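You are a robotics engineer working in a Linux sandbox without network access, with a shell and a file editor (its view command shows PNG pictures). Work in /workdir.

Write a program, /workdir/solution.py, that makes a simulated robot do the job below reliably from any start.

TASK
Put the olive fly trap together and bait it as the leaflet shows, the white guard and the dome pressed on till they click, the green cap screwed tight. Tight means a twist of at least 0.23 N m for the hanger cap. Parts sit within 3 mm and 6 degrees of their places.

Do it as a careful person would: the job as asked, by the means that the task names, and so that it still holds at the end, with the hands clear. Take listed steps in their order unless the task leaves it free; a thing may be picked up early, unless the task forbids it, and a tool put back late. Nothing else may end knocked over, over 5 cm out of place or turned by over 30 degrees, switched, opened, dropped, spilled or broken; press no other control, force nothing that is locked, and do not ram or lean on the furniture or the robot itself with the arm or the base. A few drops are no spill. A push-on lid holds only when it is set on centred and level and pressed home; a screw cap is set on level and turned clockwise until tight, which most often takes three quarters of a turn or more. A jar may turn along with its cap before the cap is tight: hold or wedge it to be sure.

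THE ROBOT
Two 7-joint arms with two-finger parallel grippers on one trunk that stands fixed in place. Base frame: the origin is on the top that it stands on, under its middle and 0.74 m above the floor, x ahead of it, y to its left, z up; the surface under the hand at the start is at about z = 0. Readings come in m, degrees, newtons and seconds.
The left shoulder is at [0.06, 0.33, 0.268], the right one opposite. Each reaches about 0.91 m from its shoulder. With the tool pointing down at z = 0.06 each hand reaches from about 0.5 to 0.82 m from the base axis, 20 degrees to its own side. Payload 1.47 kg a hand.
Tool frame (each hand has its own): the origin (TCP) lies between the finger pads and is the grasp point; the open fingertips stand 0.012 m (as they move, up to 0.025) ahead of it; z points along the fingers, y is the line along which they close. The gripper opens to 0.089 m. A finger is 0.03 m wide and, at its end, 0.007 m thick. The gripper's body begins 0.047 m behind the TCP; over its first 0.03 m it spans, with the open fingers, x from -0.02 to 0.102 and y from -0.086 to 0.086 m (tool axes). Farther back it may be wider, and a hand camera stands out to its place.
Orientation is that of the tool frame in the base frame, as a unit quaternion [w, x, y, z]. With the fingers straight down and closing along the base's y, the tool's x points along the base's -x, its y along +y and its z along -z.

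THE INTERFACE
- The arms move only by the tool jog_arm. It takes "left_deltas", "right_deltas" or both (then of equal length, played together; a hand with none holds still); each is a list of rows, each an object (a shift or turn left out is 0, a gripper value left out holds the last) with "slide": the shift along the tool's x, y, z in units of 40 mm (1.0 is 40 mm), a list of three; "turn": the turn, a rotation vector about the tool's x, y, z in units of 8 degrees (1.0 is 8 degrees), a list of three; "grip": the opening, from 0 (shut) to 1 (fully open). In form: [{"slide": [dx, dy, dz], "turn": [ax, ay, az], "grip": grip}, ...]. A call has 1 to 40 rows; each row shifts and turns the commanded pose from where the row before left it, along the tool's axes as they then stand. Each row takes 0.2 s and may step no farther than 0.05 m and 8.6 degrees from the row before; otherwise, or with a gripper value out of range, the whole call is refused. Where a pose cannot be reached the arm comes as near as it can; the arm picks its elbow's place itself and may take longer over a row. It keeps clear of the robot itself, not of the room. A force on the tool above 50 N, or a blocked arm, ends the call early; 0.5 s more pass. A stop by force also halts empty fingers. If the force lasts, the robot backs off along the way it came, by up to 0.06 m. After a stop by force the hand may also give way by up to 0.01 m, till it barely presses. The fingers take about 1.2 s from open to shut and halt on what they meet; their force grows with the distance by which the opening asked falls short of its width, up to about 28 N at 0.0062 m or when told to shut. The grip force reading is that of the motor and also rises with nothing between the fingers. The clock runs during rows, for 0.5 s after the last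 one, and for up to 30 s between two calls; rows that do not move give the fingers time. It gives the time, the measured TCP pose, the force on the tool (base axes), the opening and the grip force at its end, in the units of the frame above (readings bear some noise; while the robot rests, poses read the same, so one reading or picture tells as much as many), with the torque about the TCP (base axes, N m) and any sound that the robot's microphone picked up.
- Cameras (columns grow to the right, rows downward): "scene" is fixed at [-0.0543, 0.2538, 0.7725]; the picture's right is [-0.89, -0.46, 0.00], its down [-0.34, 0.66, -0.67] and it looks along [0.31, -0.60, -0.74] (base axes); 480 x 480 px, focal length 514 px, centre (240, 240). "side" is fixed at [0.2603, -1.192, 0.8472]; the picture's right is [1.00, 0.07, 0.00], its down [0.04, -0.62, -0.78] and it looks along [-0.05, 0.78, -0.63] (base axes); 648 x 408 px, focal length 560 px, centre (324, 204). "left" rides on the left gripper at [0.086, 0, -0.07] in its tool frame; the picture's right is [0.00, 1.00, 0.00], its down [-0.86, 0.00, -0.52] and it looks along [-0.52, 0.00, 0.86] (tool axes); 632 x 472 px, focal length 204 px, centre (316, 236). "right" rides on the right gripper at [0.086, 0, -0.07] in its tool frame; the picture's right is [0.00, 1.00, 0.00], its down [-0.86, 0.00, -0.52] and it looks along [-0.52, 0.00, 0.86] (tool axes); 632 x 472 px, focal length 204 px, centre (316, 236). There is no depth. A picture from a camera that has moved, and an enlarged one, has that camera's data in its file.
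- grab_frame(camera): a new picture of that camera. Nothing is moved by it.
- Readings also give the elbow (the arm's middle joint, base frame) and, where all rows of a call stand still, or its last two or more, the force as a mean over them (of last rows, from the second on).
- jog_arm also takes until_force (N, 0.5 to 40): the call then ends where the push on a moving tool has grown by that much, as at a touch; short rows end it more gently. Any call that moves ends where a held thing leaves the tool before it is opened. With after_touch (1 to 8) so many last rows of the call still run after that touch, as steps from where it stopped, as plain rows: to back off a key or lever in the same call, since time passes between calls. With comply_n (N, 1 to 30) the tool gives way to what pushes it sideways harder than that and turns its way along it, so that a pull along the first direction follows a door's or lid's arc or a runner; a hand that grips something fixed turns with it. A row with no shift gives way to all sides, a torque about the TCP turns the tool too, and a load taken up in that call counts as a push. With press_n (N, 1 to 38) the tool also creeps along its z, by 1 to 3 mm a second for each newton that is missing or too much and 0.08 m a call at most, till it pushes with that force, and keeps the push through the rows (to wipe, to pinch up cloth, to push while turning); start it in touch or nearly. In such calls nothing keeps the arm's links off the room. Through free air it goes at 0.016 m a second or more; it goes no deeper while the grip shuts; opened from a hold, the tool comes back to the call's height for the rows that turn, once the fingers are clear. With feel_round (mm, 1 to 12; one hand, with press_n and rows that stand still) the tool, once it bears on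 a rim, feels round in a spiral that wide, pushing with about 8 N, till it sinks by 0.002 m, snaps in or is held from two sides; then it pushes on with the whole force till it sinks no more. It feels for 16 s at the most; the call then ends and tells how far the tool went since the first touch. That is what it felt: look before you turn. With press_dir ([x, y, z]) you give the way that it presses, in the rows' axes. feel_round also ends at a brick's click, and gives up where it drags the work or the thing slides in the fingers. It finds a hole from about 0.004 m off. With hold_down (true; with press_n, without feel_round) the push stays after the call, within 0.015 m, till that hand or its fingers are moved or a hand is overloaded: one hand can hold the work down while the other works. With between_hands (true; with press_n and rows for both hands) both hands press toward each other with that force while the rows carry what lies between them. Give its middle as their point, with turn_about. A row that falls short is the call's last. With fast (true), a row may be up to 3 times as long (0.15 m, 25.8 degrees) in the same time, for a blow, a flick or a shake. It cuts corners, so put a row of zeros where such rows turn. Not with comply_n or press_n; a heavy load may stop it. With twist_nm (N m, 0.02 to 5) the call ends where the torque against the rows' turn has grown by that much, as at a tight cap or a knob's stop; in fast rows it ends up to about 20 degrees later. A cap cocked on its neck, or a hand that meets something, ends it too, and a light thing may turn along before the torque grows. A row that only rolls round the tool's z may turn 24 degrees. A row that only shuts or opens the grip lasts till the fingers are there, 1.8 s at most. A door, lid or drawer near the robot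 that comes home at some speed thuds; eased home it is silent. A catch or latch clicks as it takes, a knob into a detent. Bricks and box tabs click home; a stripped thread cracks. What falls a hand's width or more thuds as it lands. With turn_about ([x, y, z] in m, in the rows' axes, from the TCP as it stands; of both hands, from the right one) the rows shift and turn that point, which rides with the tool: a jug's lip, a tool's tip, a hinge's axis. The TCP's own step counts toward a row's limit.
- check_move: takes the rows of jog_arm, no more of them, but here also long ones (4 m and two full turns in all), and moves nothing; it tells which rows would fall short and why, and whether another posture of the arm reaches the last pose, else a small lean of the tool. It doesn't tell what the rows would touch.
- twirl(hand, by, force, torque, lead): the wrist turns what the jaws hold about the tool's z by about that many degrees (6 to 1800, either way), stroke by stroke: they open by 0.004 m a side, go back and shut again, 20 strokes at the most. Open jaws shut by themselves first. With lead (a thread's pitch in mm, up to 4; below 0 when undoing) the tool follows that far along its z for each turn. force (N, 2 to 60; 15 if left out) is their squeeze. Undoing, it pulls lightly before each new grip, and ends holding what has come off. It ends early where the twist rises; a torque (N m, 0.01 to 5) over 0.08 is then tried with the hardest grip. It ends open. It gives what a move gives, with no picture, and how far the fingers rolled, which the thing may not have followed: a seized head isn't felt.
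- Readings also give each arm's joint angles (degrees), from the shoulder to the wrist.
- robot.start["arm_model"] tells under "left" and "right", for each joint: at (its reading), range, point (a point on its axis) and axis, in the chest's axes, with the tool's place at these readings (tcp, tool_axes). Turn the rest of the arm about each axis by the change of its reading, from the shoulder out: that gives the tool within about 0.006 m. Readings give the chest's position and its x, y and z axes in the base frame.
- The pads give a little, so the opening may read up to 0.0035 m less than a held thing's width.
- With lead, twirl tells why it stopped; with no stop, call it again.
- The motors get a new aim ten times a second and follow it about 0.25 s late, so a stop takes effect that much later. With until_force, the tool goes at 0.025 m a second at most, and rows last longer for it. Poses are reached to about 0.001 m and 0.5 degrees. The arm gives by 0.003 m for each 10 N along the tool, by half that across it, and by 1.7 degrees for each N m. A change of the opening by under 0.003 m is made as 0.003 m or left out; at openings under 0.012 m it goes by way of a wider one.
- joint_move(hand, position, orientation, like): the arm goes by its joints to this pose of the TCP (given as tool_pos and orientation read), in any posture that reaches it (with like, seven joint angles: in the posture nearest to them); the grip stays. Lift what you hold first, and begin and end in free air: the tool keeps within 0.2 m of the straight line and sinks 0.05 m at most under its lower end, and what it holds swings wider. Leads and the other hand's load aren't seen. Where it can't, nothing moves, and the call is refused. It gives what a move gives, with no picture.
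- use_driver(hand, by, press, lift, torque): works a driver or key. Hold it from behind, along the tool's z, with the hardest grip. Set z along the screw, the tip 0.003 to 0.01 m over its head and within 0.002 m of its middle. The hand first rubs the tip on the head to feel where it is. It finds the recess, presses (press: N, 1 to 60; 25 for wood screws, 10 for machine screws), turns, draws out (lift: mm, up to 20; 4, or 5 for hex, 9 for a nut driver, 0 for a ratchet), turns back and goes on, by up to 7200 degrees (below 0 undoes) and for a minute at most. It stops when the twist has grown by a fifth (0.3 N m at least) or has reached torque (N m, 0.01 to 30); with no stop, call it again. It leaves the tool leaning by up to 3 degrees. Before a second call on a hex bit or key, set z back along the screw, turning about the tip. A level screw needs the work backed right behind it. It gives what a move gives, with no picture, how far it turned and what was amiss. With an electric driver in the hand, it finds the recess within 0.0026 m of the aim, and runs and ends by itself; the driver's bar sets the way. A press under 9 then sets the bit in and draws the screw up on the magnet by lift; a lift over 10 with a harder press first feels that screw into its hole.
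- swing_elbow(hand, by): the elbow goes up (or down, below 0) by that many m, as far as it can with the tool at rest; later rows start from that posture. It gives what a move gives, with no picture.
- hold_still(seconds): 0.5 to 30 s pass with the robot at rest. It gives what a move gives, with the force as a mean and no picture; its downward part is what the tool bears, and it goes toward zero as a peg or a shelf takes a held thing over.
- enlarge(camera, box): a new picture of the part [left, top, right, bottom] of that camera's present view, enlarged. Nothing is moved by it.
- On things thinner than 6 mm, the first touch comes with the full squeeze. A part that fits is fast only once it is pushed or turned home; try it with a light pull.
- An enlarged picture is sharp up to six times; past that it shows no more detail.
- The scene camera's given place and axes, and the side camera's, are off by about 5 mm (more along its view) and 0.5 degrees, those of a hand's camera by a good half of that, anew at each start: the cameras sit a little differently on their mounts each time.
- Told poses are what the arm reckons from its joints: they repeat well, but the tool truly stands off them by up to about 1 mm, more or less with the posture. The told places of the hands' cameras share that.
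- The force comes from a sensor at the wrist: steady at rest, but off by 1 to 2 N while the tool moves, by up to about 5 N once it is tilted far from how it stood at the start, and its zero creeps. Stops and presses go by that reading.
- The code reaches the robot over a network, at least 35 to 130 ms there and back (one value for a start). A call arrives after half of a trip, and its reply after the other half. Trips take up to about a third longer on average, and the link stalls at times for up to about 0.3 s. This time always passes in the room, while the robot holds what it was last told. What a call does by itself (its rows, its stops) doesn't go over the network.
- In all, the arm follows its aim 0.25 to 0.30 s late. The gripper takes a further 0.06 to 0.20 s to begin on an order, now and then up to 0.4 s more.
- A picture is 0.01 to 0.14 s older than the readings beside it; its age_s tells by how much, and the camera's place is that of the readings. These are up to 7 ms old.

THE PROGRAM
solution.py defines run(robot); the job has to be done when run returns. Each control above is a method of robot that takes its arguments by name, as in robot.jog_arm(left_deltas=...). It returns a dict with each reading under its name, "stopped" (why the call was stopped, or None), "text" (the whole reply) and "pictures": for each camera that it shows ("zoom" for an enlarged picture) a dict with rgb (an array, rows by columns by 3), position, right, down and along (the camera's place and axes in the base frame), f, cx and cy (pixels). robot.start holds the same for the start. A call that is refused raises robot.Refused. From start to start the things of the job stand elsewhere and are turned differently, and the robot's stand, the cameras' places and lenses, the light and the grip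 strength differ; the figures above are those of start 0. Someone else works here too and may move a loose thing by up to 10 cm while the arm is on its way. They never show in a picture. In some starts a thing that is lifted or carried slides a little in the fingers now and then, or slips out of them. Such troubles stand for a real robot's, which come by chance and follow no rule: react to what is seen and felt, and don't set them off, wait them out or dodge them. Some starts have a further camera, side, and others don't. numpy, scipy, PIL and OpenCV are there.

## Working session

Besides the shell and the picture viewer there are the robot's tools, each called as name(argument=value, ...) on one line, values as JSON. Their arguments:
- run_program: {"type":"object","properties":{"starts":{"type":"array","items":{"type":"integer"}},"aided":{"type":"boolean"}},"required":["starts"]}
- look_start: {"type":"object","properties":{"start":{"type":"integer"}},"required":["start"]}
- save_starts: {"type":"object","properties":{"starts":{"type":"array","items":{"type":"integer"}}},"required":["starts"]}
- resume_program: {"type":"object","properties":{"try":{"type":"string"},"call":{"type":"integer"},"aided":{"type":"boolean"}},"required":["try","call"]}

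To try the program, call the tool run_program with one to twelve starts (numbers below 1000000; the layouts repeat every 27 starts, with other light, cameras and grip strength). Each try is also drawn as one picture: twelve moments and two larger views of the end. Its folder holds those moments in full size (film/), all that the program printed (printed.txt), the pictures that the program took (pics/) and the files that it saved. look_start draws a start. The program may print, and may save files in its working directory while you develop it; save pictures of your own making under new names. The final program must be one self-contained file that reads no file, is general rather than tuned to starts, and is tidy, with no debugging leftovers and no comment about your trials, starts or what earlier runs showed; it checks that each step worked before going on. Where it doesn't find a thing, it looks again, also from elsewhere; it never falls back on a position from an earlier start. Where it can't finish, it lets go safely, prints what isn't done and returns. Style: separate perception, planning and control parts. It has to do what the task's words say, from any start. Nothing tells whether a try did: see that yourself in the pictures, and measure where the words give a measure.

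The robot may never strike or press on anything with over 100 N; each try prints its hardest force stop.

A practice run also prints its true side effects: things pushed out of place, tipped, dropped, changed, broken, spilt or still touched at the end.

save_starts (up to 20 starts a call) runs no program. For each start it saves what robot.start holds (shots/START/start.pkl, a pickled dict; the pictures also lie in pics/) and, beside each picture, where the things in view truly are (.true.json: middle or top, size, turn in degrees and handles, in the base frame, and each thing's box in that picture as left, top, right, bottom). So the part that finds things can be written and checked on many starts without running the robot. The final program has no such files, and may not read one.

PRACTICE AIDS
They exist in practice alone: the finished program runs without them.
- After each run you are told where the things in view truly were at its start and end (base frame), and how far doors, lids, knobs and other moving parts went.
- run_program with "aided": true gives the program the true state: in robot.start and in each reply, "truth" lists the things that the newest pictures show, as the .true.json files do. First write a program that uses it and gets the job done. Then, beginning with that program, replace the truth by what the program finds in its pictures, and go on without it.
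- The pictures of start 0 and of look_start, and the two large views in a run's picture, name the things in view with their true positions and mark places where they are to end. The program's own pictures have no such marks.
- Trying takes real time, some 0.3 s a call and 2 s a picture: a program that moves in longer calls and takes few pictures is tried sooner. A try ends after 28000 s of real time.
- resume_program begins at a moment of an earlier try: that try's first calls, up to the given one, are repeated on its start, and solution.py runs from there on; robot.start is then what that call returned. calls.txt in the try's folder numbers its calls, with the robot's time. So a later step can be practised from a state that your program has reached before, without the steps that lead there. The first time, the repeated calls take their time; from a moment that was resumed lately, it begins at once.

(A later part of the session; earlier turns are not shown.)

View /workdir/v/a.png

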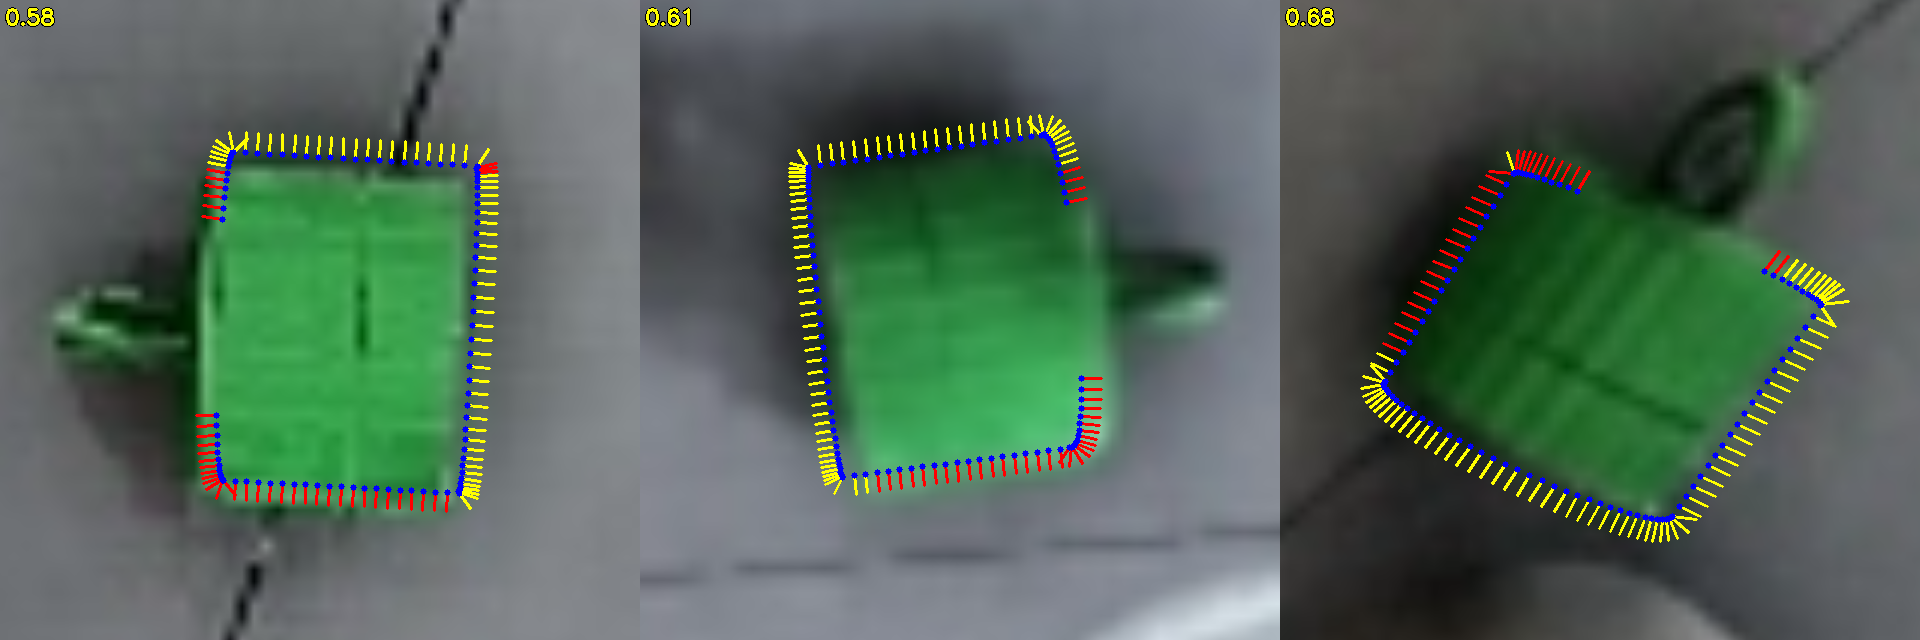

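```bash
cd /workdir && wc -l src/*.py && cat mk.sh && cat src/a_geometry.py && cat src/b_things.py
```

```text
   225 src/a_geometry.py
   224 src/b_things.py
   523 src/c_perception.py
   396 src/d_planning.py
   140 src/e_control.py
   476 src/f_job.py
  1984 total
cat src/a_geometry.py src/b_things.py src/c_perception.py src/d_planning.py src/e_control.py src/f_job.py $1 > solution.py
python -m py_compile solution.py && (python -m pyflakes solution.py 2>/dev/null; true)
"""Puts the olive fly trap together: tablets, bee guard, dome, lure cage, scent lure, hanger cap.

Parts of this file: geometry (what the things and the robot look like), perception (where
things are), planning (how to get there), control (moving and feeling), and the job itself.
Lengths are in metres and angles in degrees unless a name says otherwise.
"""
from collections import namedtuple

import cv2
import numpy as np
from scipy import ndimage
from scipy.spatial.transform import Rotation

# ======================================================================================
# Geometry
# ======================================================================================

HANDS = ("left", "right")
UP = np.array([0.0, 0.0, 1.0])
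FULL_OPENING, PALM_DEPTH = 0.089, 0.047
HAND_CAMERA = np.array([0.086, 0.0, -0.07])


class Setback(Exception):
    """Something did not go as planned; the step can be tried again."""


class Trouble(Exception):
    """A step cannot be done."""


def unit(v):
    v = np.asarray(v, float)
    return v / np.maximum(np.linalg.norm(v, axis=-1, keepdims=True), 1e-12)


def turn(axis, degrees):
    return Rotation.from_rotvec(unit(axis) * np.radians(degrees)).as_matrix()


def angle_between(a, b):
    return float(np.degrees(np.arccos(np.clip(unit(a) @ unit(b), -1.0, 1.0))))


def wrap(degrees, period=360.0):
    return (degrees + period / 2) % period - period / 2


def heading(v):
    return float(np.degrees(np.arctan2(v[1], v[0])))


def level_direction(degrees):
    return np.array([np.cos(np.radians(degrees)), np.sin(np.radians(degrees)), 0.0])


def tilted(bearing, tilt):
    """The direction that leans from straight up toward a bearing."""
    return np.cos(np.radians(tilt)) * UP + np.sin(np.radians(tilt)) * level_direction(bearing)


def pose(position, axes):
    frame = np.eye(4)
    frame[:3, :3], frame[:3, 3] = axes, position
    return frame


def carry(frame, points):
    return np.asarray(points) @ frame[:3, :3].T + frame[:3, 3]


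def shifted(frame, shift):
    return pose(frame[:3, 3] + shift, frame[:3, :3])


def tool_axes(yaw, lean=0.0):
    """Fingers down, the camera on the side opposite to `yaw`; a positive lean lowers the camera."""
    return turn(UP, yaw) @ np.diag([-1.0, 1.0, -1.0]) @ turn([0, 1, 0], -lean)


def attitude(tool):
    """The yaw and lean of a tool pose, as `tool_axes` takes them."""
    yaw = heading(tool[:3, 1]) - 90
    return yaw, float(np.degrees(np.arctan2(tool[:3, 2] @ level_direction(yaw), -tool[2, 2])))


def apart(a, b):
    """The level distance between two poses."""
    return float(np.linalg.norm(a[:2, 3] - b[:2, 3]))


def axes_along(axis, across=None):
    """Right-handed axes whose z is `axis`, with x as near to `across` as it can be."""
    z = unit(axis)
    across = np.eye(3)[np.argmin(np.abs(z))] if across is None else across
    x = unit(across - (across @ z) * z)
    return np.column_stack([x, np.cross(z, x), z])


def sphere_gap(centres, radii, spheres):
    """The least distance of a set of spheres, or of each of many sets, from other spheres (x, y, z, radius)."""
    squares = (centres ** 2).sum(-1)[..., None] + (spheres[:, :3] ** 2).sum(-1) - 2 * centres @ spheres[:, :3].T
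    return ((np.sqrt(np.abs(squares)) - spheres[:, 3]).min(-1) - radii).min(-1)


def fingertip_reach(opening):
    """How far the fingertips stand ahead of the TCP; they swing forward as they shut."""
    return float(np.sqrt(0.0547 ** 2 - (opening / 2 - 0.0095) ** 2) - 0.0297)


def gripper_spheres(opening):
    """The gripper as spheres (x, y, z, radius) in the tool frame."""
    tip, half = fingertip_reach(opening), opening / 2
    spheres = []
    for side in (-1, 1):
        spheres += [(x, side * (half + 0.0033), tip - z, 0.0035)
                    for x in (-0.0125, -0.004, 0.004, 0.0125) for z in (0.0035, 0.012, 0.022, 0.035)]
        spheres += [(x, side * (half + 0.008), tip - z, 0.005) for x in (-0.004, 0.004) for z in (0.014, 0.024, 0.034)]
        spheres += [(0, side * (half + 0.010), tip - 0.048, 0.014), (0, side * (half + 0.025), tip - 0.062, 0.013),
                    (0, side * (0.044 + 0.72 * half), -0.050 - 0.45 * half, 0.012)]
        spheres += [(0.005, side * 0.026, -0.075, 0.030), (0.005, side * 0.020, -0.108, 0.036)]
    spheres += [(0.005, 0, -0.075, 0.028), (0, 0, -0.145, 0.045), (-0.043, 0, -0.093, 0.021), (-0.043, 0, -0.115, 0.021),
                (0.092, 0, -0.083, 0.021), (0.062, 0, -0.108, 0.014)]
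    return np.array(spheres)


class Arm:
    """Kinematics of one arm, for many postures at once."""

    def __init__(self, model, chest):
        self.at = np.array(model["at"], float)
        self.low, self.high = np.array(model["range"], float).T
        self.points = carry(chest, model["point"])
        self.axes = unit(np.array(model["axis"]) @ chest[:3, :3].T)
        x, _, z = np.array(model["tool_axes"]) @ chest[:3, :3].T
        y = unit(np.cross(z, x))
        self.tool = pose(carry(chest, model["tcp"]), np.column_stack([np.cross(y, unit(z)), y, unit(z)]))
        self.shoulder = self.points[0]
        self.sense = float(np.sign(self.axes[0, 2]))
        self._skew = np.array([np.cross(np.eye(3), axis) for axis in self.axes])
        self._links, self._centres, self.radii = self._link_spheres()

    def _link_spheres(self):
        p, a = self.points, self.sense * self.axes
        forearm = unit(a[4] * np.sign(a[4] @ (p[4] - p[3])))
        tool_z = self.tool[:3, 2]
        table = [(0, p[0] - 0.09 * UP, 0.050), (0, p[0] - 0.03 * UP - 0.02 * a[1], 0.058), (0, p[0] - 0.015 * a[1], 0.058),
                 (1, p[0] + 0.06 * a[1], 0.058), (1, 0.7 * p[0] + 0.3 * p[2] + 0.05 * a[1], 0.055),
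                 (1, 0.45 * p[0] + 0.55 * p[2] + 0.01 * a[1], 0.052), (2, 0.2 * p[0] + 0.8 * p[2], 0.055),
                 (2, p[3] + 0.01 * a[3], 0.058), (3, p[3] - 0.06 * a[3], 0.055),
                 (3, p[4] - 0.27 * forearm - 0.04 * a[3], 0.060), (3, p[4] - 0.21 * forearm, 0.052),
                 (4, p[4] - 0.14 * forearm, 0.052), (4, p[4] - 0.07 * forearm, 0.065),
                 (4, p[4] + 0.04 * a[5], 0.052), (4, p[4] - 0.04 * a[5], 0.052),
                 (5, p[6] - 0.095 * tool_z, 0.050), (5, p[6] - 0.04 * tool_z, 0.046)]
        links, centres, radii = zip(*table)
        return np.array(links), np.array(centres), np.array(radii)

    def _chain(self, postures):
        angles = np.radians(np.atleast_2d(postures) - self.at)[..., None, None]
        turns = np.eye(3) + np.sin(angles) * self._skew + (1 - np.cos(angles)) * (self._skew @ self._skew)
        chain = np.tile(np.eye(4), turns.shape[:2] + (1, 1))
        chain[..., :3, :3] = turns
        chain[..., :3, 3] = self.points - np.einsum("njab,jb->nja", turns, self.points)
        for joint in range(1, 7):
            chain[:, joint] = chain[:, joint - 1] @ chain[:, joint]
        return chain

    def tool_poses(self, postures):
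        return self._chain(postures)[:, 6] @ self.tool

    def link_centres(self, postures):
        chain = self._chain(postures)[:, self._links]
        return np.einsum("nkab,kb->nka", chain[..., :3, :3], self._centres) + chain[..., :3, 3]

    def solve(self, goals, seeds, rounds=30):
        """Postures near the seeds that reach the goals, and whether each does. Joint 3 is kept still."""
        q = np.array(np.broadcast_to(seeds, (len(goals), 7)), float)
        weights = np.array([1, 1, 0.02, 1, 1, 1, 1.0])
        for _ in range(rounds + 1):
            chain = self._chain(q)
            tool = chain[:, 6] @ self.tool
            shift = goals[:, :3, 3] - tool[:, :3, 3]
            twist = Rotation.from_matrix(goals[:, :3, :3] @ tool[:, :3, :3].transpose(0, 2, 1)).as_rotvec()
            error = np.concatenate([shift, 0.2 * twist], axis=1)
            reached = np.linalg.norm(error, axis=1) < 3e-4
            if reached.all():
                break
            axes = np.einsum("njab,jb->nja", chain[..., :3, :3], self.axes)
            points = np.einsum("njab,jb->nja", chain[..., :3, :3], self.points) + chain[..., :3, 3]
            slopes = np.concatenate([np.cross(axes, tool[:, None, :3, 3] - points), 0.2 * axes], axis=2) * weights[:, None]
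            normal = slopes.transpose(0, 2, 1) @ slopes + 1e-4 * np.eye(6)
            step = np.degrees(weights * (slopes @ np.linalg.solve(normal, error[..., None]))[..., 0])
            q += step * np.minimum(1.0, 25.0 / np.maximum(np.abs(step).max(axis=1, keepdims=True), 1e-9))
        return q, reached

    def upright_postures(self, goals):
        """Postures with the elbow on top that reach the goals, and whether each does."""
        wrists = goals[:, :3, 3] - 0.25 * goals[:, :3, 2] - self.shoulder
        seeds = np.tile([0.0, -30.0, 0.0, 125.0, 0.0, 85.0, 0.0], (len(goals), 1))
        seeds[:, 0] = self.sense * np.degrees(np.arctan2(wrists[:, 1], wrists[:, 0]))
        offset = self.tool_poses(seeds)[:, :3, :3].transpose(0, 2, 1) @ goals[:, :3, :3]
        roll = np.degrees(np.arctan2(offset[:, 1, 0] - offset[:, 0, 1], offset[:, 0, 0] + offset[:, 1, 1]))
        seeds[:, 6] = roll * np.sign(self.axes[6] @ self.tool[:3, 2])
        q, reached = self.solve(goals, seeds, rounds=40)
        q[:, [0, 4, 6]] = wrap(q[:, [0, 4, 6]])
        return q, reached

    def slack(self, postures):
        """The least distance of each joint from the ends of its range."""
        return np.minimum(postures - self.low, self.high - postures)




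def mast_spheres():
    spheres = [(0, 0, z, 0.053) for z in (0.0, 0.03, 0.06)]
    spheres += [(x, y, 0.1, 0.02) for x in np.arange(-0.1, 0.07, 0.02) for y in (-0.02, 0.02)]
    spheres += [(-0.005 - 0.26 * (z - 0.11), 0, z, 0.025) for z in np.arange(0.12, 0.66, 0.03)]
    return np.array(spheres)


def column_spheres(arms):
    """The columns on which the arms stand."""
    return np.array([(*arm.shoulder[:2], z, radius) for arm in arms.values()
                     for z, radius in ((-0.01, 0.066), (0.04, 0.05), (0.08, 0.05), (0.12, 0.05), (0.16, 0.05))])


class Shape:
    """A round part. All sizes are given in mm; heights count from its lower end.

    section: its outline (radius, height), from the axis below round to the axis above.
    hull: the same for keeping clear of it, where that differs.
    face: the same for the part of it that stands out in pictures, where that differs.
    grip: the radius at which it is taken from above, and the height of the fingertips then.
    waist: the radius and height at which it is taken to be moved on the table.
    hub: the radius of what stands out from its end.
    lying_tilts: how far it may lean when it has fallen over; the first is on its side.
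    rights_from: how far it may lean and still fall on its feet when it is let go.
    reversible: both its ends are alike.
    """

    def __init__(self, name, colour, section, grip, waist, hull=None, face=None, hub=0, lying_tilts=(90,), rights_from=3, reversible=False):
        self.name, self.colour, self.reversible = name, colour, reversible
        self.hub, self.lying_tilts, self.rights_from = hub / 1000, lying_tilts, rights_from
        self.section = np.array(section) / 1000
        self.hull = np.array(hull or section) / 1000
        self.face = np.array(face or hull or section) / 1000
        self.grip_radius, self.grip_height = np.array(grip) / 1000
        self.waist_radius, self.waist_height = np.array(waist) / 1000
        self.radius, self.height = self.section.max(axis=0)
        self.top = self.hull[:, 1].max()
        self.middle = np.array([0.0, 0.0, self.height / 2])
        self.extent = float(np.linalg.norm(self.hull - self.middle[1:], axis=1).max())
        around = np.radians(np.arange(0, 360, 22.5 if self.radius > 0.03 else 45))
        self.skin = np.array([(r * np.cos(a), r * np.sin(a), z) for r, z in self.hull[1:-1] for a in around])

    def distance(self, points, outline):
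        """Signed distance of points, given in the part's own frame, from one of its outlines."""
        flat = np.stack([np.hypot(points[..., 0], points[..., 1]), points[..., 2]], axis=-1)[..., None, :]
        starts, spans = outline[:-1], np.diff(outline, axis=0)
        offsets = flat - starts
        share = np.clip((offsets * spans).sum(-1) / (spans ** 2).sum(-1), 0, 1)
        distance = np.linalg.norm(offsets - share[..., None] * spans, axis=-1).min(-1)
        level = (starts[:, 1] > flat[..., 1]) != (outline[1:, 1] > flat[..., 1])
        within = (offsets[..., 0] * spans[:, 1] - offsets[..., 1] * spans[:, 0]) * spans[:, 1] < 0
        return np.where((level & within).sum(-1) % 2 == 1, -distance, distance)

    def first_hit(self, eye, points, outline):
        """How far along the way from the eye to each point the part is met (1: at the point); infinite where it is not."""
        rays = points - eye
        slopes = rays[:, :2] / np.where(np.abs(rays[:, 2:]) < 1e-6, 1e-6, rays[:, 2:])
        (radii, heights), (flares, rises) = outline[:-1].T, np.diff(outline, axis=0).T
        offsets = eye[:2] + (heights - eye[2])[:, None] * slopes[:, None]
        drifts = rises[:, None] * slopes[:, None]
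        a, b, c = (drifts ** 2).sum(-1) - flares ** 2, (offsets * drifts).sum(-1) - radii * flares, (offsets ** 2).sum(-1) - radii ** 2
        with np.errstate(invalid="ignore", divide="ignore"):
            shares = (np.multiply.outer([-1, 1], np.sqrt(b * b - a * c)) - b) / a
            ways = (heights + shares * rises - eye[2]) / np.where(np.abs(rays[:, 2:]) < 1e-6, 1e-6, rays[:, 2:])
        return np.where((shares >= 0) & (shares <= 1) & (ways > 0), ways, np.inf).min(axis=(0, 2))

    def silhouette(self, eye):
        """Points on the part's silhouette as it is seen from `eye`, and the direction outward at each."""
        spacing = max(0.002, self.radius / 14)
        corners, points, tangents = self.face[self.face[:, 1] <= self.height], [], []
        for (r, z), (next_r, next_z) in zip(corners[1:], corners[2:]):
            around = np.linspace(0, 2 * np.pi, int(2 * np.pi * r / spacing), endpoint=False)
            points.append(np.column_stack([r * np.cos(around), r * np.sin(around), np.full(len(around), z)]))
            tangents.append(np.cross(UP, points[-1]))
            grazing = (r + (next_r - r) / (next_z - z) * (eye[2] - z)) / max(np.hypot(*eye[:2]), 1e-6) if next_z != z else 2
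            for bearing in heading(eye) + np.degrees(np.arccos(grazing)) * np.array([-1, 1]) if abs(grazing) < 1 else ():
                first, last = r * level_direction(bearing) + z * UP, next_r * level_direction(bearing) + next_z * UP
                points.append(np.linspace(first, last, int(np.linalg.norm(last - first) / spacing) + 2)[1:-1])
                tangents.append(np.tile(last - first, (len(points[-1]), 1)))
        points = np.vstack(points)
        normals = unit(np.cross(np.vstack(tangents), points - eye))
        ahead, behind = (np.isinf(self.first_hit(eye, points + side * normals, self.face)) for side in (0.0002, -0.0002))
        return points[ahead != behind], np.where(ahead[:, None], normals, -normals)[ahead != behind]

    def resting(self, place, axis, across=None):
        """The frame of the part on the table with its middle over `place`."""
        axis = unit(axis)
        lowest = (self.section[:, 1] * axis[2] - self.section[:, 0] * np.hypot(axis[0], axis[1])).min()
        origin = np.array([place[0], place[1], 0.0]) - self.height / 2 * axis
        return pose([origin[0], origin[1], -lowest], axes_along(axis, across))

    def settled(self, frame):
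        """The frame in which the part comes to rest when it is let go on the table."""
        bearing, tilt = heading(frame[:3, 2]), angle_between(frame[:3, 2], UP)
        rest = min(self.lying_tilts, key=lambda rest: abs(rest - tilt), default=0) * (tilt > self.rights_from + 10)
        place = carry(frame, self.middle) - self.height / 2 * np.sin(np.radians(tilt)) * level_direction(bearing) * (rest == 0)
        return self.resting(place, tilted(bearing, rest), frame[:3, 0])


BASE = Shape("base", "yellow", [(0, 0), (60, 0), (63.6, 36), (60.6, 36), (56, 4), (24.5, 4), (16.5, 42), (0, 42)],
             grip=(17.5, 34), waist=(17.5, 38), lying_tilts=())
TABLET = Shape("tablet", "brown", [(0, 0), (9.7, 0), (10.3, 0.7), (10.3, 18.9), (9.5, 19.8), (0, 19.8)],
               grip=(10.5, 13), waist=(10.5, 13), rights_from=27, reversible=True)
GUARD = Shape("bee guard", "white", [(0, 0), (21.1, 0), (21.1, 13.6), (0, 13.6)], grip=(21, 3), waist=(21, 8), rights_from=60,
              face=[(0, 13), (21.1, 13), (21.1, 13.6), (0, 13.6)])
DOME = Shape("dome", "white", [(0, 0), (67.3, 0), (67.3, 8.5), (63.3, 11), (56.3, 61.4), (47.4, 74.3), (19.3, 89), (19.3, 107.5), (0, 107.5)],
             grip=(19.3, 91), waist=(19.3, 100), lying_tilts=())
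CAGE = Shape("lure cage", "green", [(0, 0), (13, 0), (13, 34), (18, 34), (18, 36.6), (13, 36.6), (13, 46.7), (0, 46.7)],
             grip=(13, 38.5), waist=(18, 35.5), lying_tilts=(81.6,), rights_from=12)
LURE = Shape("scent lure", "red", [(0, 0), (8.1, 0), (8.1, 50.8), (7.4, 51.7), (0, 51.7)], grip=(8, 34), waist=(8, 36), rights_from=7, reversible=True)
CAP = Shape("hanger cap", "green", [(0, 0), (25.1, 0), (25.1, 38), (0, 38)], grip=(25, 12), waist=(25, 24), rights_from=30,
            hub=16, lying_tilts=(90, 130), hull=[(0, 0), (25.1, 0), (25.1, 38), (14, 38), (14, 58), (6, 65), (0, 65)])

RING_SEAT, RING_HEIGHT, BOWL_FLOOR = 0.041, 0.009, 0.004


class Thing:
    """A part and where it is believed to be. `seat` is its frame on the base once it is mounted."""

    def __init__(self, shape):
        self.shape = shape
        self.frame = self.seat = self.last_place = None

    @property
    def middle(self):
        return carry(self.frame, self.shape.middle)

    @property
    def tilt(self):
        return angle_between(self.frame[:3, 2], UP)

    def distance(self, points, within=0.05):
        """Distance of points from the thing: exact up to `within`, a lower bound beyond."""
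        distance = np.linalg.norm(points - self.middle, axis=-1) - self.shape.extent
        near = distance < within
        local = (points[near] - self.frame[:3, 3]) @ self.frame[:3, :3]
        distance[near] = self.shape.distance(local, self.shape.hull)
        return distance


class World:
    """The parts, the leaflet and boxes that stand behind them, and the robot's own stand (as spheres)."""

    ACROSS = np.arange(-1.1, 1.1, 0.01)
    LEAFLET_WIDTH, LEAFLET_HEIGHT, LEAFLET_DEPTH, LEAFLET_LEAN = 0.42, 0.28, 0.22, np.radians(24)
    BOX_WIDTH, BOX_HEIGHT = 0.36, 0.08

    def __init__(self, stand):
        self.stand = stand
        self.base = Thing(BASE)
        self.tablets = [Thing(TABLET), Thing(TABLET)]
        self.guard, self.dome, self.cage, self.lure, self.cap = map(Thing, (GUARD, DOME, CAGE, LURE, CAP))
        self.things = [self.base, self.dome, self.cap, self.cage, self.lure, self.guard, *self.tablets]
        self.leaflet_front = np.full(len(self.ACROSS), np.inf)
        self.box_front = np.full(len(self.ACROSS), np.inf)

    def known(self, skip=()):
        return [thing for thing in self.things if thing.frame is not None and thing not in skip]

    def trap(self):
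        """The base and all that is mounted on it."""
        return [self.base] + [thing for thing in self.things if thing.seat is not None]

    def loose(self):
        return [thing for thing in self.things if thing.seat is None]

    def neighbours(self, thing):
        """The loose things that stand close to a thing, the nearest first."""
        gaps = {other: other.distance(thing.middle[None], 0.2)[0] for other in self.known([thing]) if other.seat is None}
        return sorted((other for other in gaps if gaps[other] < thing.shape.extent + 0.07), key=gaps.get)

    def trap_top(self):
        return max([BASE.top] + [thing.seat[2, 3] + thing.shape.top for thing in self.trap()[1:]])

    def place(self, thing, frame):
        """Notes where a thing is, or that this is not known. What is mounted on the base goes with it."""
        thing.frame = frame
        for mounted in self.trap()[1:] if thing is self.base else ():
            mounted.frame = None if frame is None else frame @ mounted.seat

    def mount(self, thing, seat):
        thing.seat, thing.frame = seat, self.base.frame @ seat

    def lose(self, thing, last_place):
        self.place(thing, None)
        thing.last_place = last_place

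    def figure(self, thing):
        """What moves when a thing is moved, as (shape, frame in the thing's frame)."""
        return [(thing.shape, np.eye(4))] + [(part.shape, part.seat) for part in self.trap()[1:] if thing is self.base]

    def in_bowl(self, thing, place):
        """Whether a thing at this place would be inside the open base."""
        return (thing.shape.radius < 0.03 and self.base.frame is not None and self.dome.seat is None
                and np.hypot(*(place - self.base.frame[:3, 3])[:2]) < BASE.radius)

    def resting(self, thing, place, axis):
        return shifted(thing.shape.resting(place, axis), BOWL_FLOOR * UP * self.in_bowl(thing, place))

    def has_room_for(self, thing, frame):
        """Whether a thing could be there, for all else that is known to be on the table."""
        middle, girth = carry(frame, thing.shape.middle)[None], min(thing.shape.radius, thing.shape.height / 2)
        others = self.known(self.trap() if thing is self.base else [thing])
        gaps = [self.backdrop_gap(middle, 0.0)[0], sphere_gap(middle, 0.0, self.stand), *(other.distance(middle)[0] for other in others)]
        return min(gaps) > 0.5 * girth

    def handle(self, thing):
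        """The part by which a thing is lifted, and how high that part's lower end is on the thing."""
        for part in (self.dome, self.guard) if thing is self.base else ():
            if part.seat is not None:
                return part.shape, part.seat[2, 3]
        return thing.shape, 0.0

    @property
    def midline(self):
        """The y of the leaflet's middle, which is about that of the table."""
        stands = self.ACROSS[np.isfinite(self.leaflet_front)]
        return stands.mean() if len(stands) else 0.0

    def backdrop_gap(self, points, sideways=0.05):
        """Distance of points from the wall, the leaflet and the boxes, these taken as `sideways` wider than they are."""
        column = np.clip(np.round((points[..., 1] - self.ACROSS[0]) / 0.01).astype(int), 0, len(self.ACROSS) - 1)
        leaflet, boxes = (ndimage.minimum_filter1d(front, 1 + 2 * round(sideways / 0.01))[column] - points[..., 0]
                          for front in (self.leaflet_front, self.box_front))
        z = points[..., 2]
        leaflet = leaflet * np.cos(self.LEAFLET_LEAN) + z * np.sin(self.LEAFLET_LEAN)
        wall = min(self.leaflet_front.min(), 0.52) + self.LEAFLET_DEPTH - points[..., 0]
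        return np.min([np.maximum(leaflet, z - self.LEAFLET_HEIGHT), np.maximum(boxes, z - self.BOX_HEIGHT), wall], axis=0)

    def gap(self, points, skip=(), within=0.05):
        """Distance of points from all that stands on the table."""
        gap = self.backdrop_gap(points)
        for thing in self.known(skip):
            gap = np.minimum(gap, thing.distance(points, within))
        return gap
```

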